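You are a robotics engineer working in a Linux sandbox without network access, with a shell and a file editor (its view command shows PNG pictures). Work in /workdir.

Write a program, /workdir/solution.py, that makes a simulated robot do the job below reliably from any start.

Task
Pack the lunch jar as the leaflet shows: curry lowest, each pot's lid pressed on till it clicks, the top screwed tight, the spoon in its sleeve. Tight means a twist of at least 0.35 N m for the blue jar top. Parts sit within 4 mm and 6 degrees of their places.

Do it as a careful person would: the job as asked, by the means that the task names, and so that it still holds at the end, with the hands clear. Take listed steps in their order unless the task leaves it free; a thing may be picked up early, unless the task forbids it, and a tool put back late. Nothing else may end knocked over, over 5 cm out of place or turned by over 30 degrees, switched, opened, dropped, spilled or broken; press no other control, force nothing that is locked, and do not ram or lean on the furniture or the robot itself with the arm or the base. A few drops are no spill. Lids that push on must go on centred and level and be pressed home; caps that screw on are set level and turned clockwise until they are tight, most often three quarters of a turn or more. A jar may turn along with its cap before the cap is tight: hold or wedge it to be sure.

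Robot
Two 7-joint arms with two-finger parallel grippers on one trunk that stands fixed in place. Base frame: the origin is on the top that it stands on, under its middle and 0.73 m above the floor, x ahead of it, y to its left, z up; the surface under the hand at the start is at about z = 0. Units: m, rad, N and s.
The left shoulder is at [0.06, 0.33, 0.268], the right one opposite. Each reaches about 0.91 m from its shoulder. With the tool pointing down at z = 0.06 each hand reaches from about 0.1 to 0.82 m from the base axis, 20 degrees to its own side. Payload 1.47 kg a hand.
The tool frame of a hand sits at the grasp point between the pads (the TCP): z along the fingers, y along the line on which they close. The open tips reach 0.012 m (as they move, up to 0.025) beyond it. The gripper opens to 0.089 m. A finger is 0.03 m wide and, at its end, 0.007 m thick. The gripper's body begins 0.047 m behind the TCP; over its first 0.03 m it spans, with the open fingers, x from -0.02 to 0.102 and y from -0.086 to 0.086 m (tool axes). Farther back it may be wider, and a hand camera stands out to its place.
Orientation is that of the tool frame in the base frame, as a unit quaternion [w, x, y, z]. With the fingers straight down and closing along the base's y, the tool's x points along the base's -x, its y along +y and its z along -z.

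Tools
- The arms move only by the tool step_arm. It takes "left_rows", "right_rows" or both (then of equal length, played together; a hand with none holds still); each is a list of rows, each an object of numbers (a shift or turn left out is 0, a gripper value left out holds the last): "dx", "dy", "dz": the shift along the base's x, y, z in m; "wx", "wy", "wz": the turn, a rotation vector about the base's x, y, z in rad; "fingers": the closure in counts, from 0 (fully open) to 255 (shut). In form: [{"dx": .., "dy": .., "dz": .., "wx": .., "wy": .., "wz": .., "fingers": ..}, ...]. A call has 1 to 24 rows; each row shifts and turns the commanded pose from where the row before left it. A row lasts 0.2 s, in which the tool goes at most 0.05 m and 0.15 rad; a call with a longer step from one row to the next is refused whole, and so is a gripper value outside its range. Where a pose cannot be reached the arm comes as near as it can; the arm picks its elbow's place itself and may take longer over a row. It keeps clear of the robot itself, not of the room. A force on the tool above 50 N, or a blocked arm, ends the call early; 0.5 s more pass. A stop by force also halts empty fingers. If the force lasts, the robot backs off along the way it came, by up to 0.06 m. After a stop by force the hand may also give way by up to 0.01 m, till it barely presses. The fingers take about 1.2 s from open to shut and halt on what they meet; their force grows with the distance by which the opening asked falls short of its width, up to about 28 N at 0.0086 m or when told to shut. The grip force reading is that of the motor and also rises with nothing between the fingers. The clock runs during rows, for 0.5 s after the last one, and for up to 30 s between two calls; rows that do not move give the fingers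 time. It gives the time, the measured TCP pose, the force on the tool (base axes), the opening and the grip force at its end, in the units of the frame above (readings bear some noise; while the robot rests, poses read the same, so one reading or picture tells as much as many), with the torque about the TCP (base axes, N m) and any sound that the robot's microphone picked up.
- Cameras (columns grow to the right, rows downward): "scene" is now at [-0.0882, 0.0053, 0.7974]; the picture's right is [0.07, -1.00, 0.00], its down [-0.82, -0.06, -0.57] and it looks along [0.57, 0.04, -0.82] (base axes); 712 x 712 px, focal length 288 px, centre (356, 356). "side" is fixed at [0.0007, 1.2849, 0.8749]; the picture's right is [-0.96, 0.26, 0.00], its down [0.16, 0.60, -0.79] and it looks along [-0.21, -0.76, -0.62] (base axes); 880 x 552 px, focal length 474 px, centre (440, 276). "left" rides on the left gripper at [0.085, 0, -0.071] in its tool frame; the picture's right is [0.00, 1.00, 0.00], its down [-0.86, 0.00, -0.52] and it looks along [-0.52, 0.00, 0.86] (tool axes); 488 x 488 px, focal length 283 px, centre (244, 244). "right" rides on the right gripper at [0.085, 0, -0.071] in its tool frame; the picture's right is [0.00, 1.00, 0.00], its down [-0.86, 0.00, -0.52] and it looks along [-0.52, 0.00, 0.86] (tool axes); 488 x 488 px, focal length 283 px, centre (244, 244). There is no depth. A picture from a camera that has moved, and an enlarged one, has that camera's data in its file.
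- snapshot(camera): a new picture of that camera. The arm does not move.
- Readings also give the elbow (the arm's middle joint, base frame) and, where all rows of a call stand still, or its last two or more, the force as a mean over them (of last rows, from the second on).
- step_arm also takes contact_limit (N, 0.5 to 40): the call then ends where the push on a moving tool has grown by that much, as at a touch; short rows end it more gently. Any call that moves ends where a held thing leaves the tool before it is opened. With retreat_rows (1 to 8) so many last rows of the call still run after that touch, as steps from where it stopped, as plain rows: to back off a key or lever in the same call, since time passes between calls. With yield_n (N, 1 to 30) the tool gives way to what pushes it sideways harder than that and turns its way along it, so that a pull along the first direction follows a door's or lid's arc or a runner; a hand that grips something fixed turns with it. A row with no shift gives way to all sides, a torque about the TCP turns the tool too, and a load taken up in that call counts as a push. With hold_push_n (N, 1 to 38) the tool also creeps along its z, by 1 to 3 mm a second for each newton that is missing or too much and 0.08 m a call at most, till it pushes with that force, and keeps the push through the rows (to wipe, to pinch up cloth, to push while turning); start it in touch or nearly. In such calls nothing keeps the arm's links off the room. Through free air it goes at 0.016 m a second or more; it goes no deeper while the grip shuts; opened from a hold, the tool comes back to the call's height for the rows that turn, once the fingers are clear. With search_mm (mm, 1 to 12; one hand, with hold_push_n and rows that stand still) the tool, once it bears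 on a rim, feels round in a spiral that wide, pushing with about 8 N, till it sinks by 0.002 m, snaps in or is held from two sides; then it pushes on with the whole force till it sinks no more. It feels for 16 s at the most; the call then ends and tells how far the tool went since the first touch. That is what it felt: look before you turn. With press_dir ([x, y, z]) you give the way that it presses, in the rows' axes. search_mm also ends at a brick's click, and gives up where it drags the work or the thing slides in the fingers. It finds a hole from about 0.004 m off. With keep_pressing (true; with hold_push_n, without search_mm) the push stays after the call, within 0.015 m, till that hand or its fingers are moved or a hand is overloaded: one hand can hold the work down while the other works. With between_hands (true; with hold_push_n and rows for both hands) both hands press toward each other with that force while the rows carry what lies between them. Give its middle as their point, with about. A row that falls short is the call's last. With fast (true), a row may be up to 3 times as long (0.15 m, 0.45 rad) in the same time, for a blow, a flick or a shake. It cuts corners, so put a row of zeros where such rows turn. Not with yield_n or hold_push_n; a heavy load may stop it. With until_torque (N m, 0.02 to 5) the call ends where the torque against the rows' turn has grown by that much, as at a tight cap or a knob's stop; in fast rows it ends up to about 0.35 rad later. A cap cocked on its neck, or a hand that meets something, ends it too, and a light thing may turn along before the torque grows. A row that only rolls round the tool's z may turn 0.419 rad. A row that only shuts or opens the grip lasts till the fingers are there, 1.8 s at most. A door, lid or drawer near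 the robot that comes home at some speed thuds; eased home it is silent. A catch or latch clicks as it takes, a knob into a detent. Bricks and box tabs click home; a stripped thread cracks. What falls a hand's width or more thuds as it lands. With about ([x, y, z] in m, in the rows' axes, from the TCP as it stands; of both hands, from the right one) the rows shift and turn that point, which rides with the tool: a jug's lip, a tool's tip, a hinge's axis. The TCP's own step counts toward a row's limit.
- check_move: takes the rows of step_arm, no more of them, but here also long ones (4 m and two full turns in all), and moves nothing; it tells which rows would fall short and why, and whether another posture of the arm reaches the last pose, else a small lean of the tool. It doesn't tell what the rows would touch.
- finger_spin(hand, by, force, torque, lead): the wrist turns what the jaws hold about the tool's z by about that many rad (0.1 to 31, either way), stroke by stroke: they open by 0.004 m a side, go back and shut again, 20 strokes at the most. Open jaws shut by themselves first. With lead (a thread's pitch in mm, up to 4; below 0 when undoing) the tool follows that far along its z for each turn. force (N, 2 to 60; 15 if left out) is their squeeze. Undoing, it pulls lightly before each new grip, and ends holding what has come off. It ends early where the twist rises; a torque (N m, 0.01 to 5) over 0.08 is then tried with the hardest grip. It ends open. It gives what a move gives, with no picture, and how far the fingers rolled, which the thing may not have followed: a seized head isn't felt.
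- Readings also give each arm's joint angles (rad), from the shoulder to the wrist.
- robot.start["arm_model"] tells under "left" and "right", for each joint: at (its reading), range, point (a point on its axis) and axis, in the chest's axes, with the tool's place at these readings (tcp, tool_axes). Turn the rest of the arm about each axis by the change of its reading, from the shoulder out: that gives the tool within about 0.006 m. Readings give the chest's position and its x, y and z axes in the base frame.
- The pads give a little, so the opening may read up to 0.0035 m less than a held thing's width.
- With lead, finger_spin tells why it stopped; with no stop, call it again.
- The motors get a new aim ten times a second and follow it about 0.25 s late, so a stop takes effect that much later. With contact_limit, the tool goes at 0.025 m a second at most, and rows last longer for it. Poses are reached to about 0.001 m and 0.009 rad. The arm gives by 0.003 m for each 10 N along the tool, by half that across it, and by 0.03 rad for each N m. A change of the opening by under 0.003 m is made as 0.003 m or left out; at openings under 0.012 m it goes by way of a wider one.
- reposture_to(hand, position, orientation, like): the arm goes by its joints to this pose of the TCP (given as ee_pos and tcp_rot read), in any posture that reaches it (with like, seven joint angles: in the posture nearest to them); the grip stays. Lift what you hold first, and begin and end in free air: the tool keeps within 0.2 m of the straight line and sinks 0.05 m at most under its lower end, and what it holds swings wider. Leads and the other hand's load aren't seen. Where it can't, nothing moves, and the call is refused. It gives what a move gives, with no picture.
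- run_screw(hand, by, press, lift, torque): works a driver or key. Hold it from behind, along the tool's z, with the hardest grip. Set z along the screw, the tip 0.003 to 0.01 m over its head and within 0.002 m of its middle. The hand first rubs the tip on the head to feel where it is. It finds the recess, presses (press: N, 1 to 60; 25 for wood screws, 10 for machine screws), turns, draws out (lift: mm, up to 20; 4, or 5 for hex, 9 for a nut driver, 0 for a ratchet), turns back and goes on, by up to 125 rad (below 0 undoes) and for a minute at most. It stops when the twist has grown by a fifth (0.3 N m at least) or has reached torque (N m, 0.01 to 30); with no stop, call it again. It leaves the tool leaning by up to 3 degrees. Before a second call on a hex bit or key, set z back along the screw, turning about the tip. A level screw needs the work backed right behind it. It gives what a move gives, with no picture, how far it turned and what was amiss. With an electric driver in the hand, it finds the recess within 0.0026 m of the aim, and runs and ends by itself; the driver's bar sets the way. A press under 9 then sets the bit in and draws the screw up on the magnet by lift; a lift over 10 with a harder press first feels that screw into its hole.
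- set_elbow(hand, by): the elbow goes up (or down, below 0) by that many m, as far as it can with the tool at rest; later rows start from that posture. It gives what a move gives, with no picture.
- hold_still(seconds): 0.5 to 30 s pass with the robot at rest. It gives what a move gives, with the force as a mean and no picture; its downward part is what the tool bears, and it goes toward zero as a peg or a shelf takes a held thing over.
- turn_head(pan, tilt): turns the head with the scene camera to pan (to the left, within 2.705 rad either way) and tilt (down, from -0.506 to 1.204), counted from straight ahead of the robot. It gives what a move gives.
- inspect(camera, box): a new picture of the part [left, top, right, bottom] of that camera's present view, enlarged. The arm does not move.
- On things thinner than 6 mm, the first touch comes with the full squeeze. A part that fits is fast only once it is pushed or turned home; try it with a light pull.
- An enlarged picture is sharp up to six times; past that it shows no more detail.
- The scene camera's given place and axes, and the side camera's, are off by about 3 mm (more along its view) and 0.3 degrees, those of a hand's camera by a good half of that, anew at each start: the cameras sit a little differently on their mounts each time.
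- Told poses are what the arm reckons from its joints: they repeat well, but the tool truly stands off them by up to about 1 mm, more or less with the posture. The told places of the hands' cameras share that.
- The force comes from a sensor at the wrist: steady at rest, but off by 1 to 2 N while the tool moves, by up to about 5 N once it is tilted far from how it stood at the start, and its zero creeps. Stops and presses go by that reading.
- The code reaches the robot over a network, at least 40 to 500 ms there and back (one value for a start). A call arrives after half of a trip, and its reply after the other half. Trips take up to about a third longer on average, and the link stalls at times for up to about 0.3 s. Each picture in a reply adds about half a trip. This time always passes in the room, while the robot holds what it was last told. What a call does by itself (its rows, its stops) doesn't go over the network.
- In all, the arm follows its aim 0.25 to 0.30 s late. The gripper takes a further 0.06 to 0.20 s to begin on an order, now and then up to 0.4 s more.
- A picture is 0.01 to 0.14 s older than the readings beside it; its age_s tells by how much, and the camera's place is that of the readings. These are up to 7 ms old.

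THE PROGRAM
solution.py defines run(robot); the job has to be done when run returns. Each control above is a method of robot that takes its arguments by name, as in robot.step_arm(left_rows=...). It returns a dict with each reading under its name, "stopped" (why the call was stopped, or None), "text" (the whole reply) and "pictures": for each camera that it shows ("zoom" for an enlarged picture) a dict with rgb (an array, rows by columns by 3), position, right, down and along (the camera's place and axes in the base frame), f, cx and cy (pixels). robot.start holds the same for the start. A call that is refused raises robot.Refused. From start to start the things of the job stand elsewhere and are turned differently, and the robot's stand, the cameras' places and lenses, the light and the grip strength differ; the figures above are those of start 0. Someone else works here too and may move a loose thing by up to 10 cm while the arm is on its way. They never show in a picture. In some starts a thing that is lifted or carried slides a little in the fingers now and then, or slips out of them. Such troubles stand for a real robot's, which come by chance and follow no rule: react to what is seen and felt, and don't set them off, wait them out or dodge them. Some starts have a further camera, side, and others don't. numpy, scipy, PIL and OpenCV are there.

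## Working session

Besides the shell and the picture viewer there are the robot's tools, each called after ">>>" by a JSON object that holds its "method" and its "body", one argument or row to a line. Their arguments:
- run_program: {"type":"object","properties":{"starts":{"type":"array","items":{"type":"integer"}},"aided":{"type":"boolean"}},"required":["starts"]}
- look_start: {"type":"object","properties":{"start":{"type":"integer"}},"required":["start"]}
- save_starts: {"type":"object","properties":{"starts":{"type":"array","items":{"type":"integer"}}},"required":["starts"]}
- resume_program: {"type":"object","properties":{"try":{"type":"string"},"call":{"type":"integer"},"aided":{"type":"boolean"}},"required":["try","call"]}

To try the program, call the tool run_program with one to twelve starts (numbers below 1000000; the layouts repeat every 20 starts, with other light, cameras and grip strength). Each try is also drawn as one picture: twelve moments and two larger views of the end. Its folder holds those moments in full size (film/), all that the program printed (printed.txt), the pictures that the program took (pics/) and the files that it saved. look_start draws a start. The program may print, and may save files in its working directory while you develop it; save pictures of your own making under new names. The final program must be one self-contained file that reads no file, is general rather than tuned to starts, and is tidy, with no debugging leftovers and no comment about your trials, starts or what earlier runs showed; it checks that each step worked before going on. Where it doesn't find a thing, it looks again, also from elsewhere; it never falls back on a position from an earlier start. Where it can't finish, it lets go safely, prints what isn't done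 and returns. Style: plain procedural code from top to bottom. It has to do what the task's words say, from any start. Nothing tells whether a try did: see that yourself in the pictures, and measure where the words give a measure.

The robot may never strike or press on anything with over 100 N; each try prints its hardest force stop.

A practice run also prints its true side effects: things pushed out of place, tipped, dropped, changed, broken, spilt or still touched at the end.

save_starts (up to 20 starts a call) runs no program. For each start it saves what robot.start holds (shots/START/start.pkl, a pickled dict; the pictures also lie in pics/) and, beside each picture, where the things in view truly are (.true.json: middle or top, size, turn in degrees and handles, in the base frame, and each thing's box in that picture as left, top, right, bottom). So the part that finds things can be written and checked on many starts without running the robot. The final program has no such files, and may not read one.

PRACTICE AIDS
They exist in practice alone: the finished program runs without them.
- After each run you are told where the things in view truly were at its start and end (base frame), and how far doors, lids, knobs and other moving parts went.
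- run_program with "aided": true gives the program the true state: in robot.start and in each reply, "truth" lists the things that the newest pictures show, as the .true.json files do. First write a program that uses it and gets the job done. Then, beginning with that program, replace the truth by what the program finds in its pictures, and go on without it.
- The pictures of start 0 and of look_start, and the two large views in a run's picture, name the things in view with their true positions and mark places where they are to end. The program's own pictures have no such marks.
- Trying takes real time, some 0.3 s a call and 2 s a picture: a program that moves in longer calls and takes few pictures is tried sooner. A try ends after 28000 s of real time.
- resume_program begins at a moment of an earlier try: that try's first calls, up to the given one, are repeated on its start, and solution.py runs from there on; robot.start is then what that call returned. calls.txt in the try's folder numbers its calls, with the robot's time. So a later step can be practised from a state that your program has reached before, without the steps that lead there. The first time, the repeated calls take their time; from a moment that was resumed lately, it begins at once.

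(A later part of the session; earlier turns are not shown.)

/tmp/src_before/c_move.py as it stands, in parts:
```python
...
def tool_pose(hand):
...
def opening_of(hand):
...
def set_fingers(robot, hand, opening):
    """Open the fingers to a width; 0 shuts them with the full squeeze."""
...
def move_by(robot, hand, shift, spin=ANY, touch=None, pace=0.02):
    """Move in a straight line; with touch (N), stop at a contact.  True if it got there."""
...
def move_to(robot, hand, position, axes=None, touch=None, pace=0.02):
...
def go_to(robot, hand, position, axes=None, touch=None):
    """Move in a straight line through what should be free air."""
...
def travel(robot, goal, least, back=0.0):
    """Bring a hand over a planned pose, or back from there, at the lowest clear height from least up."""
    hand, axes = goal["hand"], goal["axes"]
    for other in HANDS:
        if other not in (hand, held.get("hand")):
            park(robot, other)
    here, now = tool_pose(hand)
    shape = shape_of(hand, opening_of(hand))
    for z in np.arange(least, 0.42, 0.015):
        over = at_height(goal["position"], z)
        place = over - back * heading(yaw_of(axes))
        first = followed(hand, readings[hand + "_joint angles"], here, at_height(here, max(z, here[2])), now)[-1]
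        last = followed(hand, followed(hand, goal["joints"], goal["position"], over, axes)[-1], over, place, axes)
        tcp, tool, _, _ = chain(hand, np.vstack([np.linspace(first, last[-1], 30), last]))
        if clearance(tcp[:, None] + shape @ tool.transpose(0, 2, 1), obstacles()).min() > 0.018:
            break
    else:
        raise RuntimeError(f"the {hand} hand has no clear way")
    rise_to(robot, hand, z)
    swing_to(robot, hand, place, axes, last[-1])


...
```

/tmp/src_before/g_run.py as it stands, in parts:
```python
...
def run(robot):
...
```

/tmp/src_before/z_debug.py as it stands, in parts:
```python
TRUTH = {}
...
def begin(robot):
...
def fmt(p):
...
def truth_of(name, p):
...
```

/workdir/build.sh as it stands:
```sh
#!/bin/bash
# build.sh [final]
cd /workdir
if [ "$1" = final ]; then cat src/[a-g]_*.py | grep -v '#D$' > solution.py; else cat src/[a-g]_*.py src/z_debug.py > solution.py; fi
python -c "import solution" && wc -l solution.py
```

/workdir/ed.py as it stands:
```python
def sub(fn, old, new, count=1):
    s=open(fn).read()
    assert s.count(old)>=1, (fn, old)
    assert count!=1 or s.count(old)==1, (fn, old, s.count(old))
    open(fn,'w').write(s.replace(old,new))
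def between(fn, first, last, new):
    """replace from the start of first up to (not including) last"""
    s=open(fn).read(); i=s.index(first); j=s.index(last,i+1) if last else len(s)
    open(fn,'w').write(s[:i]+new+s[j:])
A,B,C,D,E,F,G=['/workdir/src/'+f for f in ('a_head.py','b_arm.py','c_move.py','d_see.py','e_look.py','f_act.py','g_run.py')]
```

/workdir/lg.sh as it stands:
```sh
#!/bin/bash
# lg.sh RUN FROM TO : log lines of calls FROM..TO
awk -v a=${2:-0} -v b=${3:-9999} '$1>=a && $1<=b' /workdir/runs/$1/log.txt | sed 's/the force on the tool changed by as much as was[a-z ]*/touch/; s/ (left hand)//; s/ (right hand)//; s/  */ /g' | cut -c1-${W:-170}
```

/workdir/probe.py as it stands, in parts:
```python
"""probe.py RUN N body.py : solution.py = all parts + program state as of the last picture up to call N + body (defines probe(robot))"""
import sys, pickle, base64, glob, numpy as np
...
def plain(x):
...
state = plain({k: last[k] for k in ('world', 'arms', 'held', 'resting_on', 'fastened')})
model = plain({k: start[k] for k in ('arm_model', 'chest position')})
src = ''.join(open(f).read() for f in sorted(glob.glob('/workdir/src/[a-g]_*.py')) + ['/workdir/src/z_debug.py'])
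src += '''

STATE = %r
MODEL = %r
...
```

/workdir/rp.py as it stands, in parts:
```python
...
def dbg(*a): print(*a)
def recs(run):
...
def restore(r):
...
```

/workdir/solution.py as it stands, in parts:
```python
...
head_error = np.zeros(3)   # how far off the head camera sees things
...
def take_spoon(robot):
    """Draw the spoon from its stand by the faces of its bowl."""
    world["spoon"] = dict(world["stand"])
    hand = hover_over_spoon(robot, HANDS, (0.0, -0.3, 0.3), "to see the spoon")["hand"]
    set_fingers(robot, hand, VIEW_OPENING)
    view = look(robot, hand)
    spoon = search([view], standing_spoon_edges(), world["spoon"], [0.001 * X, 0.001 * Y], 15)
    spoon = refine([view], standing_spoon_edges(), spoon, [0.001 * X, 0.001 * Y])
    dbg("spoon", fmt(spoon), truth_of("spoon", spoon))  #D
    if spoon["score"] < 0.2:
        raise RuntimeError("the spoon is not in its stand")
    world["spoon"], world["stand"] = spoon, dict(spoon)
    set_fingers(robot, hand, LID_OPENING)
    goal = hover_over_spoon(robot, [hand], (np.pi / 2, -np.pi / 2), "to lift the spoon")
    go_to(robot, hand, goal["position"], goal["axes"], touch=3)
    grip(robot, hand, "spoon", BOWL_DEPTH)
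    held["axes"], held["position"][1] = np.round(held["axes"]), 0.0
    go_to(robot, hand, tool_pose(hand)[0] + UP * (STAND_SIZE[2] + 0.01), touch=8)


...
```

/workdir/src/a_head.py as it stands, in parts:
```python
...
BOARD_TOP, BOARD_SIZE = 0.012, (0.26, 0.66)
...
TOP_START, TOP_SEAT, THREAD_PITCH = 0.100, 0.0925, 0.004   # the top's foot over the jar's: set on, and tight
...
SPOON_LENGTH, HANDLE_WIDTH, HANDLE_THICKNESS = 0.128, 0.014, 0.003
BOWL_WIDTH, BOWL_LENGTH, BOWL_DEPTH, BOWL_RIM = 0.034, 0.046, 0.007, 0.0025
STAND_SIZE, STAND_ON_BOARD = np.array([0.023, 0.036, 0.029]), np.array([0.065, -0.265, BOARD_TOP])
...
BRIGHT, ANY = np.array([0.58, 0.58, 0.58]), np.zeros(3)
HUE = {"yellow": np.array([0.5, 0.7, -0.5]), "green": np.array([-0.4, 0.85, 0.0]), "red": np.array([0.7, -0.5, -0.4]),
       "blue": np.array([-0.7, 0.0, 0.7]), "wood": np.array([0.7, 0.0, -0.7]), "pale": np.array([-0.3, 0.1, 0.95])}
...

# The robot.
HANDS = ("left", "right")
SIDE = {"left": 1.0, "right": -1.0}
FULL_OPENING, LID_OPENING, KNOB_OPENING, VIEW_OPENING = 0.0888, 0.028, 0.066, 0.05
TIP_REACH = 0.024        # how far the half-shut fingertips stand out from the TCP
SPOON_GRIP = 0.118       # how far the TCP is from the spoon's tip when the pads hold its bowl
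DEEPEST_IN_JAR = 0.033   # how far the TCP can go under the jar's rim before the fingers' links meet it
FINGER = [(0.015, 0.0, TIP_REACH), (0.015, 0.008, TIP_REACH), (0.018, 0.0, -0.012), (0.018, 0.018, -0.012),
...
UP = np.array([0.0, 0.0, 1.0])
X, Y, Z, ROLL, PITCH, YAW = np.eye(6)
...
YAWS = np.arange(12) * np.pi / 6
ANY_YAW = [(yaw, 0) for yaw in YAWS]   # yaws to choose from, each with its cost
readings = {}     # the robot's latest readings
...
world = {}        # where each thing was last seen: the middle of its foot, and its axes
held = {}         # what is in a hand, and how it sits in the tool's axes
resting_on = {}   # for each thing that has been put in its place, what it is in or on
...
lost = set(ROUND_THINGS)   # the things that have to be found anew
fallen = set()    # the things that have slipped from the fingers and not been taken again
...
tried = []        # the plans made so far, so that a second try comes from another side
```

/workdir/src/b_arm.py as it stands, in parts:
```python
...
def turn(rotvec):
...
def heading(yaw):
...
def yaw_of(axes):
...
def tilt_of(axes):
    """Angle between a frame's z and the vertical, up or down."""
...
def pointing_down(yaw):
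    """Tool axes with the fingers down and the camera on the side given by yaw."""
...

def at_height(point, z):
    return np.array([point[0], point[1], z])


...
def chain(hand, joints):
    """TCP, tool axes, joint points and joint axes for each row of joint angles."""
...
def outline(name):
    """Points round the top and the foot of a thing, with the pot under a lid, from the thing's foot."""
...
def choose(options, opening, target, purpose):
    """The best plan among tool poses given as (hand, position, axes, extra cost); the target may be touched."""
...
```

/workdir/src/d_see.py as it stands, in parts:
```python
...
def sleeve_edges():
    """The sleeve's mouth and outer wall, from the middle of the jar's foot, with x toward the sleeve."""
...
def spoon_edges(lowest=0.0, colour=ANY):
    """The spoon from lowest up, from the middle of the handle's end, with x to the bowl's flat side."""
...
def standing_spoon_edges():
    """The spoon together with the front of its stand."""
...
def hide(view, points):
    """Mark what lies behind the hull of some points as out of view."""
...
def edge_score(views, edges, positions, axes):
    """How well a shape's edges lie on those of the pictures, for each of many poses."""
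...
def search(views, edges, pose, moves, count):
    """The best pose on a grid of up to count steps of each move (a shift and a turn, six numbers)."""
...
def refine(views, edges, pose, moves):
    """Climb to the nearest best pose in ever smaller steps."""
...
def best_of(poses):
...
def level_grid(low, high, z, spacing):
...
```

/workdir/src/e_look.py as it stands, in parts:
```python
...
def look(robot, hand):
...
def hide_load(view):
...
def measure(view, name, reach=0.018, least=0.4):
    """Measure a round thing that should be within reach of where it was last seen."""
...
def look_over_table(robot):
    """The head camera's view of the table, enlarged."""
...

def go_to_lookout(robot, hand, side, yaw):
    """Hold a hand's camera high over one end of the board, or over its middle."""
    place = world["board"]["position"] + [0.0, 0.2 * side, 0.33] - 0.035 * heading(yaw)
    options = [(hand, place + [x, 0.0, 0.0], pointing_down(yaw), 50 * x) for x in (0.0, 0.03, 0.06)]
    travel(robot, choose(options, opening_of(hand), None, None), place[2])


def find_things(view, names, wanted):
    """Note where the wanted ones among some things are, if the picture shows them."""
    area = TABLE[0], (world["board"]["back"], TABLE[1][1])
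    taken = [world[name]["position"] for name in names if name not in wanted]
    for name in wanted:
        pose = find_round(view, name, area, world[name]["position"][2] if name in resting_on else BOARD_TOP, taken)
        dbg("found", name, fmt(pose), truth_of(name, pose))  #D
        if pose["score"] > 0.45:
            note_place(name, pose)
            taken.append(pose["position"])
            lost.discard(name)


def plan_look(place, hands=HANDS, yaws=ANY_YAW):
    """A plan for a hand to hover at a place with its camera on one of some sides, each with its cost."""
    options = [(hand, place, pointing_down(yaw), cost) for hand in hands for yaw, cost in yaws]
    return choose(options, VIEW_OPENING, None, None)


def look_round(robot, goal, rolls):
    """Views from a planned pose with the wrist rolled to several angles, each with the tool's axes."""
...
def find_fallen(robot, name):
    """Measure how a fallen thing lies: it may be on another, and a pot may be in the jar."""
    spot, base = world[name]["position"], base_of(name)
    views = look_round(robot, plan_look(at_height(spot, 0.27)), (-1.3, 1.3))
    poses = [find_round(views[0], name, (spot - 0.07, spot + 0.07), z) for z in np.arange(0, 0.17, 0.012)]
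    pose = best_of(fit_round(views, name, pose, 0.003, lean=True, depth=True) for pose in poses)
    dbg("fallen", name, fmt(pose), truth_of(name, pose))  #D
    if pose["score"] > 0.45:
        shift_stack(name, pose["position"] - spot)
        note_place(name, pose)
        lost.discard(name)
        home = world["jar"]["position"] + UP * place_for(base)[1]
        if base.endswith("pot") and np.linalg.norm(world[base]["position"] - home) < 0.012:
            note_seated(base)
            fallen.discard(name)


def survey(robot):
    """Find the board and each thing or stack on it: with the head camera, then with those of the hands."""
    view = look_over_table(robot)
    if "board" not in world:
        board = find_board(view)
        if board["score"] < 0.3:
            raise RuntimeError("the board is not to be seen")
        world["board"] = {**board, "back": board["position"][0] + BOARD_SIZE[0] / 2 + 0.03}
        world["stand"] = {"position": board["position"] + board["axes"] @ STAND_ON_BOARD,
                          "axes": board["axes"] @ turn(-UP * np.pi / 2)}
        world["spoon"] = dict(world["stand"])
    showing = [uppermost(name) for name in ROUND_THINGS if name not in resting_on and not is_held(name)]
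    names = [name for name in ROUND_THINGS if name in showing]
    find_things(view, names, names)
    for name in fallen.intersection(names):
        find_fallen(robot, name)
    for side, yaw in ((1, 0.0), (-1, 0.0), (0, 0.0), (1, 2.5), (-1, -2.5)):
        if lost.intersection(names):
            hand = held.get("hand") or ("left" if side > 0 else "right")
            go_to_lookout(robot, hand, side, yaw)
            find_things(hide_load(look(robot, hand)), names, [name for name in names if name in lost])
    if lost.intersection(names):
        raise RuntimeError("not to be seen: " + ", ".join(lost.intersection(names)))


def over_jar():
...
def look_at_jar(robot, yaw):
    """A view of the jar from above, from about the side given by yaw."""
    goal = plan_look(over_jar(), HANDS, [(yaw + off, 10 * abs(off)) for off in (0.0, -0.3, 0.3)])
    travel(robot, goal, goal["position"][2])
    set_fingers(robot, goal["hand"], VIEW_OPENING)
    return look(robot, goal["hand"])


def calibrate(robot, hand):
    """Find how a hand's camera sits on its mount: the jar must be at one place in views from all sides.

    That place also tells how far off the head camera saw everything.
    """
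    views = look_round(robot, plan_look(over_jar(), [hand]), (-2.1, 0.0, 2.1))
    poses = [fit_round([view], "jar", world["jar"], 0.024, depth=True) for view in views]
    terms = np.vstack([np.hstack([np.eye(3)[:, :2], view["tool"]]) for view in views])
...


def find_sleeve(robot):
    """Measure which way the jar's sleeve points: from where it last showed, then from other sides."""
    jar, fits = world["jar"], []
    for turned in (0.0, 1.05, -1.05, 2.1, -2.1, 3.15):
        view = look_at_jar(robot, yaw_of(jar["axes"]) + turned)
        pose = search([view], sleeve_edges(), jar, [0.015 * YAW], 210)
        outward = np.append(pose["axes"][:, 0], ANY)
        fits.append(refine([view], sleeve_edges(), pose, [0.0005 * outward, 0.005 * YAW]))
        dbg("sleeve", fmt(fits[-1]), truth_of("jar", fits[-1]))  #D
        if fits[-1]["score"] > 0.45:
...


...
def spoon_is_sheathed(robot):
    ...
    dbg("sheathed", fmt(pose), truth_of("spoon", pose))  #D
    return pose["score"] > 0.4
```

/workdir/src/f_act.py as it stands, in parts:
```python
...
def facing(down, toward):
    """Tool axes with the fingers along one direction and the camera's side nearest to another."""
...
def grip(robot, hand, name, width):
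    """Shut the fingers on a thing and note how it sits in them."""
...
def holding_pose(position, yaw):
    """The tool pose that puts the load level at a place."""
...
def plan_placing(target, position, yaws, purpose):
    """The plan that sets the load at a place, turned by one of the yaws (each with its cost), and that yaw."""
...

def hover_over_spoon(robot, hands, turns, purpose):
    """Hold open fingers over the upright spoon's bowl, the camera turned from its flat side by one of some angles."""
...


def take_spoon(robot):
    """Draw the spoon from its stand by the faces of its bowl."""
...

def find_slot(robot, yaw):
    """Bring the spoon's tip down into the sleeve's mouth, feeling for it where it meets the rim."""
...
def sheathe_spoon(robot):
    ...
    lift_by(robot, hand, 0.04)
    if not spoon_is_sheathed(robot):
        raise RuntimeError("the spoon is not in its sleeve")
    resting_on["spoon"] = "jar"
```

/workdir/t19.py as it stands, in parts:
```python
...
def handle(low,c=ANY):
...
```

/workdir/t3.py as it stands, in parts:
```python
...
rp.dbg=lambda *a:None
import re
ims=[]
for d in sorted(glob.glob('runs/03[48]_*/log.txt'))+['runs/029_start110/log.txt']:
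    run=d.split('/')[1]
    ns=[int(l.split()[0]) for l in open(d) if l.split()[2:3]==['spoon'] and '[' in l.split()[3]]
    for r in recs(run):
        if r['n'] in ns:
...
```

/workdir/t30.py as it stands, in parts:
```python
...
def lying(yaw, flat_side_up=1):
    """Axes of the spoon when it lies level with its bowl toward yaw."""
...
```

View /workdir/tmp1.png

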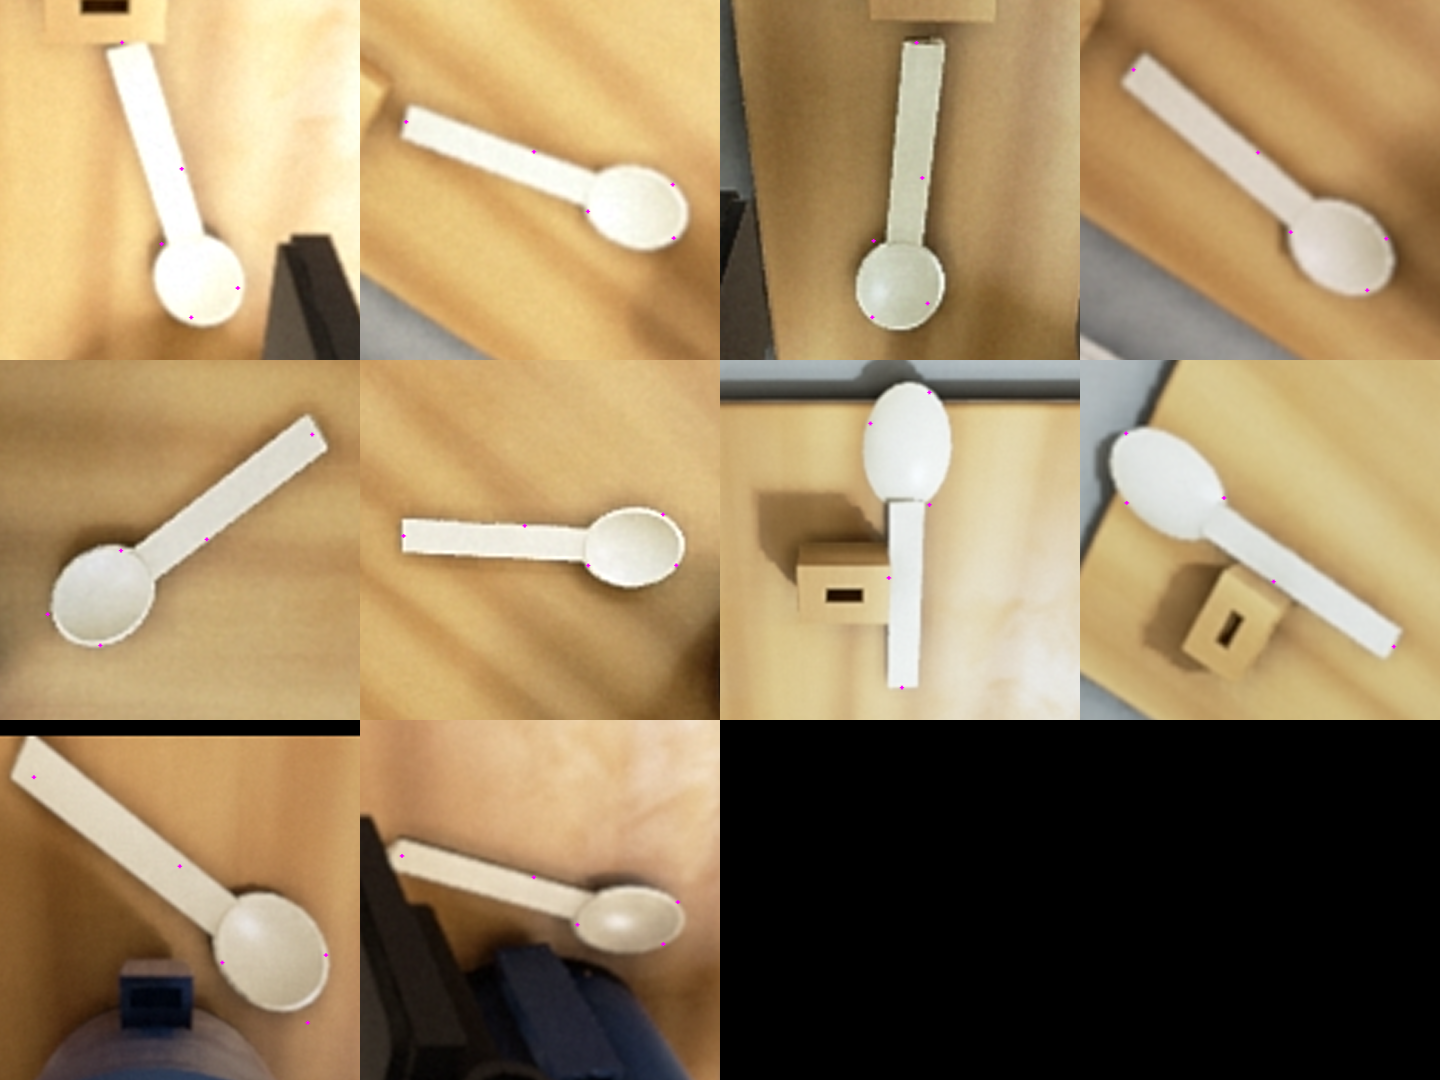

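```bash
cd /workdir && cat > /tmp/e5.py <<'EOF'
from ed import *
sub(B, '''def at_height(point, z):''', '''def lying(yaw):
    """The spoon's axes when it lies hollow side up with its bowl toward yaw."""
    return np.column_stack([UP, np.cross(heading(yaw), UP), heading(yaw)])


def at_height(point, z):''')
sub(C, 'np.arange(least, 0.42, 0.015)', 'np.arange(least, 0.5, 0.015)')
open(D,'a').write('''

def fit_lying_spoon(views, spot, reach):
    """The best pose for the spoon lying within reach of a spot: its bowl is looked for first, then its handle."""
    edges, middle = spoon_edges(0.0, HUE["pale"]), UP * (SPOON_LENGTH - BOWL_LENGTH / 2)
    edges[:, 0] -= middle
    bowl, poses = edges[edges[:, 0, 2] > -BOWL_LENGTH / 2], []
    for z in (0.004, BOARD_TOP + 0.004):
        places = level_grid(spot - reach, spot + reach, z, 0.003).reshape(-1, 3)
        scores = np.max([edge_score(views, bowl, places, lying(yaw)) for yaw in YAWS[:6]], 0)
        poses += [search(views, edges, {"position": place, "axes": lying(0.0)}, [0.03 * YAW], 105)
                  for place in places[np.argsort(-scores)[:100]]]
    pose = best_of(poses)
    pitch = np.append(ANY, pose["axes"][:, 1])
    pose = refine(views, edges, pose, [0.001 * X, 0.001 * Y, 0.002 * Z, 0.01 * YAW, 0.02 * pitch])
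    return {**pose, "position": pose["position"] - pose["axes"] @ middle}
''')
sub(E, '''    return pose["score"] > 0.4
''', '''    return pose["score"] > 0.5


def find_lying_spoon(robot):
    """Measure how the fallen spoon lies; its bowl's rim is lower than its handle when the dome is up."""
    spot = world["spoon"]["position"]
    seen = fit_lying_spoon([look_over_table(robot)], spot, 0.25)
    if seen["score"] > 0.7:
        spot = seen["position"] + seen["axes"][:, 2] * SPOON_LENGTH / 2
    views = look_round(robot, plan_look(at_height(spot, 0.22), "to look for the spoon"), (-1.3, 1.3))
    for view in views:
        hide(view, world["top"]["position"] + np.vstack([outline("top"), outline("top") - UP * TOP_SEAT]))
    spoon = fit_lying_spoon(views, spot, 0.15)
    dbg("lying", "%.2f" % seen["score"], fmt(spoon), "slope %.1f" % np.degrees(spoon["axes"][2, 2]), truth_of("spoon", spoon))  #D
    if spoon["score"] < 0.65:
        raise RuntimeError("the spoon is not to be seen")
    along = spoon["axes"][:, 2]
    over = turn(UP * np.pi * (along[2] < -0.02))
    world["spoon"] = {"position": spoon["position"] - UP * 0.002, "axes": lying(np.arctan2(along[1], along[0])) @ over}
''')
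sub(E, '''def plan_look(place, hands=HANDS, yaws=ANY_YAW):''', '''def plan_look(place, purpose=None, hands=HANDS, yaws=ANY_YAW):''')
sub(E, '''    return choose(options, VIEW_OPENING, None, None)
''', '''    return choose(options, VIEW_OPENING, None, purpose)
''')
sub(E, '''plan_look(at_height(spot, 0.27))''', '''plan_look(at_height(spot, 0.27), f"to look for the {name}")''')
sub(E, '''plan_look(over_jar(), HANDS, [(yaw''', '''plan_look(over_jar(), yaws=[(yaw''')
sub(E, '''plan_look(over_jar(), [hand])''', '''plan_look(over_jar(), hands=[hand])''')
between(F, 'def hover_over_spoon(', 'def find_slot(', '''def hover_over_spoon(robot, spoon, hands, turns, height, purpose):
    """Hold a hand over the upright spoon's bowl, the camera turned from its hollow side by one of some angles."""
    grasp = spoon["position"] + spoon["axes"][:, 2] * SPOON_GRIP
    options = [(hand, grasp, spoon["axes"] @ pointing_down(turned), 0) for hand in hands for turned in turns]
    goal = choose(options, LID_OPENING, "spoon", purpose)
    travel(robot, goal, grasp[2] + height)
    return goal


def grip_bowl(robot, hand, height):
    """Take the upright spoon by the faces of its bowl, coming down from a height."""
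    set_fingers(robot, hand, LID_OPENING)
    goal = hover_over_spoon(robot, world["spoon"], [hand], (np.pi / 2, -np.pi / 2), height, "to take the spoon")
    go_to(robot, hand, goal["position"], goal["axes"], touch=3)
    grip(robot, hand, "spoon", BOWL_DEPTH)
    held["axes"], held["position"][1] = np.round(held["axes"]), 0.0


def draw_spoon(robot):
    """Draw the spoon from its stand.  False if it is not there."""
    hand = hover_over_spoon(robot, world["stand"], HANDS, (0.0, -0.3, 0.3), 0.05, "to see the stand")["hand"]
    set_fingers(robot, hand, VIEW_OPENING)
    view = look(robot, hand)
    stand = search([view], standing_spoon_edges(), world["stand"], [0.001 * X, 0.001 * Y], 15)
    stand = refine([view], standing_spoon_edges(), stand, [0.001 * X, 0.001 * Y])
    spoon = search([view], spoon_edges(STAND_SIZE[2], HUE["pale"]), stand, [X], 0)
    dbg("spoon", fmt(spoon), truth_of("spoon", spoon))  #D
    if spoon["score"] < 0.24 and len(tried) and ("spoon" in fallen or spoon["score"] < 0.12):
        return False
    world.update(stand=stand, spoon=spoon)
    grip_bowl(robot, hand, 0.05)
    go_to(robot, hand, tool_pose(hand)[0] + UP * (STAND_SIZE[2] + 0.01), touch=8)
    return True


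def pick_up_spoon(robot):
    """Take the fallen spoon by the edges of its handle, the camera on the side away from the bowl."""
    find_lying_spoon(robot)
    tip, along, options = world["spoon"]["position"], world["spoon"]["axes"][:, 2], []
    for lean in (0.0, 0.25, -0.25, 0.5, -0.5):
        axes = facing(along * np.sin(lean) - UP * np.cos(lean), -along)
        corner = axes @ [-0.015 * np.sign(lean), 0.0, TIP_REACH] * [1, 1, 1]
        options += [(hand, tip + along * station - corner, axes, 12 * abs(lean) + 30 * abs(station - 0.035))
                    for hand in HANDS for station in (0.015, 0.035, 0.06)]
    goal = choose(options, LID_OPENING, "spoon", "to pick up the spoon")
    hand = goal["hand"]
    set_fingers(robot, hand, LID_OPENING)
    travel(robot, goal, goal["position"][2] + 0.06)
    go_to(robot, hand, goal["position"] + UP * 0.012, goal["axes"], touch=4)
    move_to(robot, hand, goal["position"] - UP * 0.008, touch=2, pace=0.001)
    dbg("down", tool_pose(hand)[0] - goal["position"], readings[hand + "_wrist_force"])  #D
    move_by(robot, hand, UP * 0.001)
    grip(robot, hand, "spoon", HANDLE_WIDTH)
    held["position"][1] = 0.0


def hand_over_spoon(robot):
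    """Hold the spoon upright by its handle, and take it over by its bowl with the other hand."""
    giver = held["hand"]
    inward = heading(-SIDE[giver] * 1.1)
    yaws = [(yaw, 8 * (1 - holding_pose(HANDOVER, yaw)[1][:, 2] @ inward)) for yaw in YAWS]
    goal, _ = plan_placing(None, HANDOVER, yaws, "to hold the spoon upright")
    travel(robot, goal, goal["position"][2])
    position, axes = tool_pose(giver)
    world["spoon"] = {"position": position + axes @ held["position"], "axes": axes @ held["axes"]}
    grip_bowl(robot, HANDS[giver == "left"], 0.09)
    set_fingers(robot, giver, LID_OPENING)
    go_to(robot, giver, position - 0.09 * axes[:, 2])
    held["taken"] = plan_placing("stand", world["stand"]["position"], [(yaw_of(world["stand"]["axes"]), 0)], None)[0]


''')
sub(F, ''' and len(tried) and ("spoon" in fallen or spoon["score"] < 0.12):''', ''':''')
sub(F, ''' * [1, 1, 1]''', '')
sub(F, '''        find_sleeve(robot)
        take_spoon(robot)
''', '''        find_sleeve(robot)
        if "spoon" in fallen and spoon_is_sheathed(robot):
            resting_on["spoon"] = "jar"
            return
        if not draw_spoon(robot):
            pick_up_spoon(robot)
    if held["width"] > BOWL_DEPTH + 0.004:
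        hand_over_spoon(robot)
''')
sub(F, '''    if not spoon_is_sheathed(robot):
''', '''    if not spoon_is_sheathed(robot):
        fallen.add("spoon")
''')
sub(A, '''DEEPEST_IN_JAR =''', '''HANDOVER = np.array([0.4, 0.0, 0.24])   # free air between the arms
DEEPEST_IN_JAR =''')
EOF
python /tmp/e5.py && ./build.sh && cat > t32.py <<'EOF'
import rp,re,sys
from rp import *
r=recs('040_start162')[-1]; restore(r)
for giver in HANDS:
  for lean in (0,.25,-.25,.5,-.5):
   for flip in (0,):
    world['spoon']={'position':np.array([.35,-.1,.014]),'axes':lying(2.5)}
    along=world['spoon']['axes'][:,2]; axes=facing(along*np.sin(lean)-UP*np.cos(lean),-along)
    pos=world['spoon']['position']+along*.035-axes@[-0.015*np.sign(lean),0,TIP_REACH]
    held.clear(); held.update(hand=giver,name='spoon',width=.014,position=(world['spoon']['position']-pos)@axes,axes=axes.T@world['spoon']['axes'])
    inward = heading(-SIDE[giver] * 1.1); tried.clear()
    yaws = [(yaw, 8 * (1 - holding_pose(HANDOVER, yaw)[1][:, 2] @ inward)) for yaw in YAWS]
    try:
        goal,yaw=plan_placing(None,HANDOVER,yaws,'up %.2f'%lean); print('   z',goal['axes'][:,2],'elbow',chain(giver,goal['joints'][None])[2][0,3])
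        sp={'position':HANDOVER,'axes':turn(UP*yaw)}
        choose([(HANDS[giver=='left'],HANDOVER+UP*(SPOON_GRIP),sp['axes']@pointing_down(t),0) for t in (np.pi/2,-np.pi/2)],LID_OPENING,'spoon','   take')
    except RuntimeError as e: print(giver,lean,e)
EOF
python t32.py | cut -c1-150
```

```text
1511 solution.py
plan up 0.00 left 1.4 [ 0.2  -0.06  0.    2.56  1.73  1.45  0.63] tilt 90
   z [-0. -1.  0.] elbow [0.0929 0.3233 0.5639]
plan    take right 0.3 [ 0.77 -0.01  0.    1.68 -0.    1.47  0.77] tilt 0
plan up 0.25 left 3.7 [0.17 0.2  0.   2.54 1.83 1.73 0.4 ] tilt 76
   z [-0.     -0.9689  0.2474] elbow [0.1669 0.3112 0.5454]
plan    take right 0.3 [ 0.77 -0.01  0.    1.68 -0.    1.47  0.77] tilt 0
plan up -0.25 left 1.0 [ 0.68 -0.51  0.    2.7   2.31  0.5   0.67] tilt 76
   z [ 0.4845 -0.8391 -0.2474] elbow [-0.0154  0.3905  0.5497]
plan    take right 0.4 [ 0.77 -0.01  0.    1.68 -0.    1.47  0.25] tilt 0
plan up 0.50 left 4.4 [0.2  0.44 0.   2.47 1.89 2.01 0.26] tilt 61
   z [-0.     -0.8776  0.4794] elbow [0.2283 0.2961 0.5114]
plan    take right 0.3 [ 0.77 -0.01  0.    1.68 -0.    1.47  0.77] tilt 0
plan up -0.50 left 1.8 [ 0.81 -0.48  0.    2.6   1.76  0.21  1.26] tilt 61
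   z [ 0.4388 -0.76   -0.4794] elbow [-0.0013  0.3944  0.5522]
plan    take right 0.4 [ 0.77 -0.01  0.    1.68 -0.    1.47  0.25] tilt 0
plan up 0.00 right 0.5 [ 0.55 -0.41  0.    2.85  2.52  0.97  0.38] tilt 90
   z [0.5   0.866 0.   ] elbow [ 0.0011 -0.3661  0.5577]
plan    take left 0.3 [ 0.77 -0.01  0.    1.68 -0.    1.47  0.25] tilt 0
plan up 0.25 right 1.1 [ 0.47 -0.08  0.    2.89  2.59  1.54  0.18] tilt 76
   z [0.4845 0.8391 0.2474] elbow [ 0.085  -0.3174  0.5645]
plan    take left 0.3 [ 0.77 -0.01  0.    1.68 -0.    1.47  0.25] tilt 0
plan up -0.25 right 0.8 [ 0.46 -0.52  0.2   2.72  2.28  0.57  0.77] tilt 76
   z [ 0.4845  0.8391 -0.2474] elbow [-0.0361 -0.3664  0.5475]
plan    take left 0.3 [ 0.77 -0.01  0.    1.68 -0.    1.47  0.25] tilt 0
plan up 0.50 right 1.6 [0.46 0.27 0.   2.81 2.57 2.02 0.04] tilt 61
   z [0.4388 0.76   0.4794] elbow [ 0.1766 -0.2729  0.536 ]
plan    take left 0.3 [ 0.77 -0.01  0.    1.68 -0.    1.47  0.25] tilt 0
plan up -0.50 right 1.5 [ 0.33 -0.54  0.4   2.63  1.78  0.43  1.35] tilt 61
   z [ 0.4388  0.76   -0.4794] elbow [-0.0488 -0.3455  0.5448]
plan    take left 0.3 [ 0.77 -0.01  0.    1.68 -0.    1.47  0.25] tilt 0
```

```bash
cd /workdir && python - <<'EOF'
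s=open('probe.py').read()
s=s.replace("src += '''\n\nSTATE", """g = open('/workdir/src/g_run.py').read(); g = g[g.index('def run(robot):'):].split('\\n')
src += '\\n\\ndef main_loop(robot):\\n' + '\\n'.join(l for l in g[1:] if 'robot.start' not in l and 'begin(' not in l)
src += '''\n\nSTATE""")
open('probe.py','w').write(s)
EOF
cat > pb2.py <<'EOF'
def probe(robot):
    held.clear(); resting_on.pop("spoon", None); fallen.add("spoon")
    world["spoon"] = {"position": at_height(tool_pose("right")[0] if SAME else world["stand"]["position"], BOARD_TOP), "axes": np.eye(3)}
    main_loop(robot)
SAME = True
EOF
python probe.py 040_start162 378 pb2.py && python -c "import solution"; sed -n 376,381p runs/040_start162/calls.txt
```

```text
state from picture 370
376 641.8 s step_arm
377 643.2 s step_arm
378 645.4 s step_arm
379 647.6 s step_arm
380 649.1 s reposture_to
381 651.7 s reposture_to
```

>>> {"method": "resume_program", "body": {
  "try": "040_start162",
  "call": 380,
  "aided": true
}}

```text
start 162: the program ran to its end; ended at 1049 s after 281 calls; force stops 0; side effects: none; picture: runs/041_start162/film.png
truly, at the start (base frame, m): lunch jar middle [0.315, 0.043, 0.064], turned -90.0 degrees; yellow curry pot middle [0.285, 0.175, 0.032], turned -90.0 degrees; green rice pot middle [0.442, 0.078, 0.03], turned -24.0 degrees; red relish pot middle [0.285, -0.095, 0.025], turned -90.0 degrees; lunch spoon middle [0.415, -0.214, 0.076], turned -90.0 degrees; yellow pot lid middle [0.23, 0.286, 0.019], turned -170.0 degrees; green pot lid middle [0.457, 0.282, 0.019], turned 90.0 degrees; red pot lid middle [0.207, -0.223, 0.016], turned -79.0 degrees; blue jar top middle [0.439, -0.121, 0.039], turned -171.0 degrees; lunch jar leaflet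 middle [0.629, 0.314, 0.133], turned -90.0 degrees; beech board middle [0.35, 0.05, 0.021], turned -90.0 degrees; hand mill leaflet middle [0.627, -0.17, 0.133], turned -90.0 degrees
truly, at the end (base frame, m): lunch jar middle [0.315, 0.045, 0.064], turned -93.0 degrees; yellow curry pot middle [0.315, 0.052, 0.04], turned -94.0 degrees; green rice pot middle [0.315, 0.052, 0.082], turned -149.0 degrees; red relish pot middle [0.316, 0.051, 0.117], turned -29.0 degrees; lunch spoon middle [0.396, 0.047, 0.015], turned -91.0 degrees; yellow pot lid middle [0.315, 0.052, 0.057], turned -93.0 degrees; green pot lid middle [0.315, 0.052, 0.097], turned -92.0 degrees; red pot lid middle [0.316, 0.051, 0.127], turned 88.0 degrees; blue jar top middle [0.315, 0.052, 0.131], turned -141.0 degrees
Trouble: the fingers did not close on the spoon
Trouble: the spoon is not to be seen
Trouble: the spoon is not to be seen
Trouble: the spoon is not to be seen
Trouble: the spoon is not to be seen
Trouble: the spoon is not to be seen
Trouble: the spoon is not to be seen
Trouble: the spoon is not to be seen
Trouble: the spoon is not to be seen
Trouble: the spoon is not to be seen
Not done: put the spoon in its sleeve
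```

```bash
cd /workdir && W=170 ./lg.sh 041_start162 0 470 | grep -v found
```

```text
382 639s plan None left 0.3 [ 0.84 -0.31 0. 2.39 -0. 1.06 -0.76] tilt 0
385 643s sleeve [0.3095 0.0524 0.012 ] yaw -87.4 tilt 0.0 score 0.50 | err [-5.9 0.4 -0. ] true yaw -93 tilt 0
385 643s plan None left 0.0 [ 0.84 -0.31 0. 2.39 -0. 1.06 -0.68] tilt 0
388 645s sheathed [ 0.3153 -0.015 0.024 ] yaw -87.4 tilt 1.5 score 0.36 | err [-81.3 -62.5 73. ] true yaw -91 tilt 89
388 645s plan to see the stand right 0.4 [ 0.31 -0.18 0. 2.54 0. 0.78 1.58] tilt 0
393 655s spoon [ 0.4269 -0.2246 0.012 ] yaw -89.8 tilt 0.0 score 0.27 | err [ 30.9 -270.6 61. ] true yaw -91 tilt 89
394 656s plan to take the spoon right 0.2 [ 0.28 -0.15 0. 2.51 0. 0.78 0.28] tilt 0
399 665s TROUBLE the fingers did not close on the spoon
405 672s plan None left 0.3 [ 0.84 -0.3 0. 2.39 -0. 1.06 -0.68] tilt 0
408 676s sleeve [0.3096 0.0523 0.012 ] yaw -87.3 tilt 0.0 score 0.51 | err [-5.8 0.4 -0. ] true yaw -93 tilt 0
408 676s plan None left 0.0 [ 0.84 -0.3 0. 2.39 -0. 1.06 -0.68] tilt 0
411 678s sheathed [ 0.3151 -0.0169 0.024 ] yaw -87.3 tilt 0.5 score 0.32 | err [-81.2 -62.3 73. ] true yaw -91 tilt 89
411 678s plan to see the stand left 2.0 [ 0.99 0.78 0. 1.19 -0. 1.17 -0.58] tilt 0
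414 681s spoon [ 0.4254 -0.224 0.012 ] yaw -89.8 tilt 0.0 score 0.24 | err [ 29.4 -270. 61. ] true yaw -91 tilt 89
417 683s plan to look for the spoon right 0.3 [ 0.28 -0.28 0. 2.36 -0. 1.07 0.28] tilt 0
424 699s lying 0.45 [ 0.6417 -0.3859 0.0179] yaw -23.6 tilt 89.3 score 0.38 slope 0.7 | err [ 187.3 -406.7 2.7] true yaw -91 tilt 89
424 699s TROUBLE the spoon is not to be seen
429 707s plan None left 0.3 [ 0.84 -0.3 0. 2.39 -0. 1.06 -0.68] tilt 0
432 711s sleeve [0.3096 0.0523 0.012 ] yaw -87.5 tilt 0.0 score 0.45 | err [-5.8 0.3 -0. ] true yaw -93 tilt 0
432 711s plan None left 0.0 [ 0.84 -0.3 0. 2.39 -0. 1.06 -0.69] tilt 0
435 712s sheathed [ 0.3148 -0.0166 0.024 ] yaw -87.5 tilt 0.3 score 0.30 | err [-81.3 -62.4 73. ] true yaw -91 tilt 89
435 712s plan to see the stand right 1.9 [ 0.28 -0.15 0. 2.51 0. 0.78 1.85] tilt 0
440 720s spoon [ 0.4157 -0.2143 0.012 ] yaw -89.8 tilt 0.0 score 0.01 | err [ 19.7 -260.3 61. ] true yaw -91 tilt 89
443 721s plan to look for the spoon right 1.6 [ 0.28 -0.28 0. 2.36 -0. 1.07 1.85] tilt 0
449 735s lying 0.47 [ 0.6437 -0.3874 0.0157] yaw 156.3 tilt 89.5 score 0.39 slope -0.5 | err [ 189.1 -408.6 -0.8] true yaw -91 tilt 89
449 735s TROUBLE the spoon is not to be seen
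454 742s plan None left 0.3 [ 0.84 -0.3 0. 2.39 -0. 1.06 -0.69] tilt 0
457 746s sleeve [0.3096 0.0526 0.012 ] yaw -87.3 tilt 0.0 score 0.43 | err [-5.8 0.7 -0. ] true yaw -93 tilt 0
457 746s plan None left 0.1 [ 0.84 -0.3 0. 2.39 -0. 1.06 0.36] tilt 0
460 749s sleeve [0.3096 0.0522 0.012 ] yaw -88.1 tilt 0.0 score 0.42 | err [-5.8 0.2 -0. ] true yaw -93 tilt 0
460 749s plan None left 0.3 [ 0.84 -0.31 0. 2.39 -0. 1.06 -1.74] tilt 0
463 753s sleeve [0.3096 0.0521 0.012 ] yaw -86.9 tilt 0.0 score 0.49 | err [-5.8 0.2 -0. ] true yaw -93 tilt 0
463 753s plan None left 0.1 [ 0.84 -0.3 0. 2.39 -0. 1.06 -0.68] tilt 0
466 756s sheathed [ 0.3155 -0.0145 0.024 ] yaw -86.9 tilt 1.6 score 0.31 | err [-80.9 -62.3 73. ] true yaw -91 tilt 89
466 756s plan to see the stand right 3.5 [ 0.28 -0.15 0. 2.51 0. 0.78 2.15] tilt 0
```

```bash
cd /workdir && cat > /tmp/e6.py <<'EOF'
from ed import *
between(E, 'def go_to_lookout(', 'def find_things(', '''def look_from_lookout(robot, side, yaw):
    """A hand camera's view from high over one end of the board, or over its middle."""
    hand = held.get("hand") or ("left" if side > 0 else "right")
    place = world["board"]["position"] + [0.0, 0.2 * side, 0.33] - 0.035 * heading(yaw)
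    options = [(hand, place + [x, 0.0, 0.0], pointing_down(yaw), 50 * x) for x in (0.0, 0.03, 0.06)]
    travel(robot, choose(options, opening_of(hand), None, None), place[2])
    return hide_load(look(robot, hand))


''')
between(E, '    for side, yaw in ((1, 0.0), (-1, 0.0)', '    if lost.intersection(names):\n        raise', '''    for side, yaw in LOOKOUTS:
        if lost.intersection(names):
            find_things(look_from_lookout(robot, side, yaw), names, [name for name in names if name in lost])
''')
sub(A, '''
# The robot.''', '''LOOKOUTS = ((0, 0.0), (1, 0.0), (-1, 0.0), (1, 2.5), (-1, -2.5))   # the board's end, and the camera's side

# The robot.''')
between(E, '    spot = world["spoon"]["position"]\n', '    views = look_round(robot, plan_look(at_height(spot, 0.22)', '''    seen = fit_lying_spoon([look_over_table(robot)], world["spoon"]["position"], 0.25)
    for side, yaw in LOOKOUTS:
        if seen["score"] < 0.7:
            view = look_from_lookout(robot, side, yaw)
            seen = best_of([seen, fit_lying_spoon([view], view["position"], 0.25)])
    spot = seen["position"] + seen["axes"][:, 2] * SPOON_LENGTH / 2
''')
sub(E, 'spoon = fit_lying_spoon(views, spot, 0.15)', 'spoon = fit_lying_spoon(views, spot, 0.08)')
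sub(E, '''        pose = search([view], sleeve_edges(), jar, [0.015 * YAW], 210)
        outward''', '''        measure(view, "top")
        pose = search([view], sleeve_edges(), jar, [0.015 * YAW], 210)
        outward''')
between(F, '    stand = search([view], standing_spoon_edges(), world["stand"]', '    dbg("spoon"', '''    steps = 1 if "spoon" in fallen else 15   # the stand has been measured before the spoon could fall
    stand = search([view], standing_spoon_edges(), world["stand"], [0.001 * X, 0.001 * Y], steps)
    spoon = search([view], spoon_edges(STAND_SIZE[2], HUE["pale"]), stand, [0.0002 * X, 0.0002 * Y], 5)
''')
sub(F, '''0.5, -0.5):''', '''0.55, -0.55):''')
EOF
python /tmp/e6.py; sed -n '/^def draw_spoon/,/^def pick_up/p' src/f_act.py
```

```text
def draw_spoon(robot):
    """Draw the spoon from its stand.  False if it is not there."""
    hand = hover_over_spoon(robot, world["stand"], HANDS, (0.0, -0.3, 0.3), 0.05, "to see the stand")["hand"]
    set_fingers(robot, hand, VIEW_OPENING)
    view = look(robot, hand)
    steps = 1 if "spoon" in fallen else 15   # the stand has been measured before the spoon could fall
    stand = search([view], standing_spoon_edges(), world["stand"], [0.001 * X, 0.001 * Y], steps)
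    spoon = search([view], spoon_edges(STAND_SIZE[2], HUE["pale"]), stand, [0.0002 * X, 0.0002 * Y], 5)
    dbg("spoon", fmt(spoon), truth_of("spoon", spoon))  #D
    if spoon["score"] < 0.24:
        return False
    world.update(stand=stand, spoon=spoon)
    grip_bowl(robot, hand, 0.05)
    go_to(robot, hand, tool_pose(hand)[0] + UP * (STAND_SIZE[2] + 0.01), touch=8)
    return True


def pick_up_spoon(robot):
```

```bash
cd /workdir && cat > t33.py <<'EOF'
import rp,re,sys; rp.dbg=lambda *a:None
from rp import *
import glob
for run in sorted(glob.glob('runs/039_*'))+sorted(glob.glob('runs/04[01]_start162')):
    run=run[5:]; L={}; stand=None
    for l in open(f'runs/{run}/log.txt'):
        m=re.match(r'(\d+) \S+ (spoon|EMPTY) ?',l)
        if m: L[int(m[1])]=m[2]
    for r in recs(run):
        if r['n'] in L:
            v=restore(r); t=TRUTH.get('lunch spoon')
            if stand is None:
                stand = refine([v], standing_spoon_edges(), search([v], standing_spoon_edges(), world["stand"], [0.001 * X, 0.001 * Y], 15 if run<'041' else 0), [0.001 * X, 0.001 * Y])
            e=spoon_edges(STAND_SIZE[2],HUE['pale'])
            p=search([v],e,stand,[0.008*ROLL,0.008*PITCH],9)
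            print(run,r['n'],'%.2f -> %.2f tilt %.1f'%(search([v],e,stand,[X],0)['score'],p['score'],np.degrees(tilt_of(p['axes']))),truth_of('spoon',p))
EOF
python t33.py
```

```text
039_start152 264 0.38 -> 0.38 tilt 0.0 | err [-0.3  0.5 -0. ] true yaw -90 tilt 0
039_start152 281 0.24 -> 0.60 tilt 2.3 | err [-0.8  1.  -0.1] true yaw -90 tilt 3
039_start153 263 0.41 -> 0.41 tilt 0.0 | err [ 0.4 -0.4  0. ] true yaw -90 tilt 0
039_start153 278 0.09 -> 0.13 tilt 2.5 | err [ 17.4  15.  -20. ] true yaw -90 tilt 23
039_start154 261 0.36 -> 0.36 tilt 0.0 | err [ 2.  -0.2  0. ] true yaw -90 tilt 0
039_start154 278 0.02 -> 0.09 tilt 1.7 | err [ 28.5 -84.2  61. ] true yaw -73 tilt 89
039_start155 270 0.59 -> 0.59 tilt 0.5 | err [ 1.3 -0.2  0. ] true yaw -88 tilt 0
039_start155 287 0.21 -> 0.74 tilt 2.8 | err [ 0.8  0.3 -0. ] true yaw -88 tilt 3
039_start156 251 0.40 -> 0.40 tilt 0.5 | err [ 1.  -0.1  0. ] true yaw -90 tilt 0
039_start156 266 0.01 -> 0.04 tilt 2.5 | err [ -3.5 -92.6  60.9] true yaw -95 tilt 89
039_start157 321 0.39 -> 0.39 tilt 0.0 | err [1.  0.2 0. ] true yaw -90 tilt 0
039_start157 338 -0.02 -> 0.06 tilt 4.2 | err [  64.  -113.4   60.9] true yaw -56 tilt 89
039_start158 286 0.29 -> 0.29 tilt 0.0 | err [0.4 1.2 0. ] true yaw -90 tilt 0
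039_start158 302 -0.00 -> 0.06 tilt 4.5 | err [24.4  3.6 60.9] true yaw -88 tilt 89
040_start162 370 0.47 -> 0.47 tilt 0.0 | err [0.5 0.5 0. ] true yaw -90 tilt 0
040_start162 388 0.00 -> 0.02 tilt 1.9 | err [ 110.  -174.    60.9] true yaw -35 tilt 89
040_start162 402 0.05 -> 0.06 tilt 1.0 | err [ 111.  -176.5   61. ] true yaw -35 tilt 89
041_start162 393 0.02 -> 0.09 tilt 1.9 | err [  12.  -261.9   61. ] true yaw -91 tilt 89
041_start162 414 -0.03 -> 0.06 tilt 5.5 | err [   9.  -264.5   60.8] true yaw -91 tilt 89
041_start162 440 -0.01 -> 0.06 tilt 4.2 | err [   9.  -260.9   60.8] true yaw -91 tilt 89
041_start162 471 0.00 -> 0.04 tilt 4.2 | err [  18.2 -260.9   60.8] true yaw -91 tilt 89
041_start162 500 0.07 -> 0.07 tilt 1.0 | err [  14.1 -261.4   61. ] true yaw -91 tilt 89
041_start162 528 -0.02 -> 0.01 tilt 4.2 | err [  18.2 -259.4   60.8] true yaw -91 tilt 89
041_start162 554 0.05 -> 0.10 tilt 1.9 | err [  14.1 -262.5   61. ] true yaw -91 tilt 89
041_start162 585 -0.02 -> 0.07 tilt 5.8 | err [   9.  -255.8   60.6] true yaw -91 tilt 89
041_start162 615 -0.04 -> 0.06 tilt 5.2 | err [   9.  -256.8   60.7] true yaw -91 tilt 89
041_start162 647 -0.01 -> 0.03 tilt 4.2 | err [  18.2 -261.4   60.8] true yaw -91 tilt 89
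```

```bash
cd /workdir && cat > /tmp/e7.py <<'EOF'
from ed import *
between(F, '    view = look(robot, hand)\n    steps = 1', '    dbg("spoon"', '''    view, stand = look(robot, hand), world["stand"]
    if "spoon" not in fallen:
        stand = search([view], standing_spoon_edges(), stand, [0.001 * X, 0.001 * Y], 15)
        stand = refine([view], standing_spoon_edges(), stand, [0.001 * X, 0.001 * Y])
    spoon = search([view], spoon_edges(STAND_SIZE[2], HUE["pale"]), stand, [0.008 * ROLL, 0.008 * PITCH], 9)
''')
sub(F, 'if spoon["score"] < 0.24:', 'if spoon["score"] < 0.2:')
s=open('probe.py').read()
s=s.replace("    probe(robot)\n''' % (state, model, n)", "    head_error[:2] = %r\n    probe(robot)\n''' % (state, model, n, HEAD)")
s=s.replace("model = plain(", """import re
HEAD = [0.0, 0.0]
log = open('/workdir/runs/%s/log.txt' % run).read()
m1, m2 = re.search(r'found jar \\[(.*?)\\]', log), re.search(r'calibrate \\w+ \\[(.*?)\\]', log)
if m1 and m2: HEAD = (np.array(m1[1].split(), float)[:2] - np.array(m2[1].split(), float)[:2] / 1000).tolist()
model = plain(""")
open('probe.py','w').write(s)
EOF
python /tmp/e7.py; python probe.py 040_start162 378 pb2.py && python -c "import solution"; tail -8 solution.py | head -3
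```

```text
state from picture 370
    for h in HANDS: arms[h].update({'lens error': s['arms'][h]['lens'], 'calibrated': True})
    head_error[:2] = [-0.003300000000000025, -0.0023000000000000034]
    probe(robot)
```

>>> {"method": "resume_program", "body": {
  "try": "040_start162",
  "call": 380,
  "aided": true
}}

```text
start 162: the program ran to its end; ended at 782 s after 68 calls; force stops 0; side effects: pressed on wallx- with the arm or base; picture: runs/042_start162/film.png
truly, at the start (base frame, m): lunch jar middle [0.315, 0.043, 0.064], turned -90.0 degrees; yellow curry pot middle [0.285, 0.175, 0.032], turned -90.0 degrees; green rice pot middle [0.442, 0.078, 0.03], turned -24.0 degrees; red relish pot middle [0.285, -0.095, 0.025], turned -90.0 degrees; lunch spoon middle [0.415, -0.214, 0.076], turned -90.0 degrees; yellow pot lid middle [0.23, 0.286, 0.019], turned -170.0 degrees; green pot lid middle [0.457, 0.282, 0.019], turned 90.0 degrees; red pot lid middle [0.207, -0.223, 0.016], turned -79.0 degrees; blue jar top middle [0.439, -0.121, 0.039], turned -171.0 degrees; lunch jar leaflet middle [0.629, 0.314, 0.133], turned -90.0 degrees; beech board middle [0.35, 0.05, 0.021], turned -90.0 degrees; hand mill leaflet middle [0.627, -0.17, 0.133], turned -90.0 degrees
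truly, at the end (base frame, m): lunch jar middle [0.314, 0.045, 0.064], turned -93.0 degrees; lunch spoon middle [0.31, -0.008, 0.088], turned -93.0 degrees; blue jar top middle [0.314, 0.052, 0.131], turned -142.0 degrees
Trouble: the right hand was stopped: stopped in row 4 (right hand): the arm was blocked (forearm on something outside);
```

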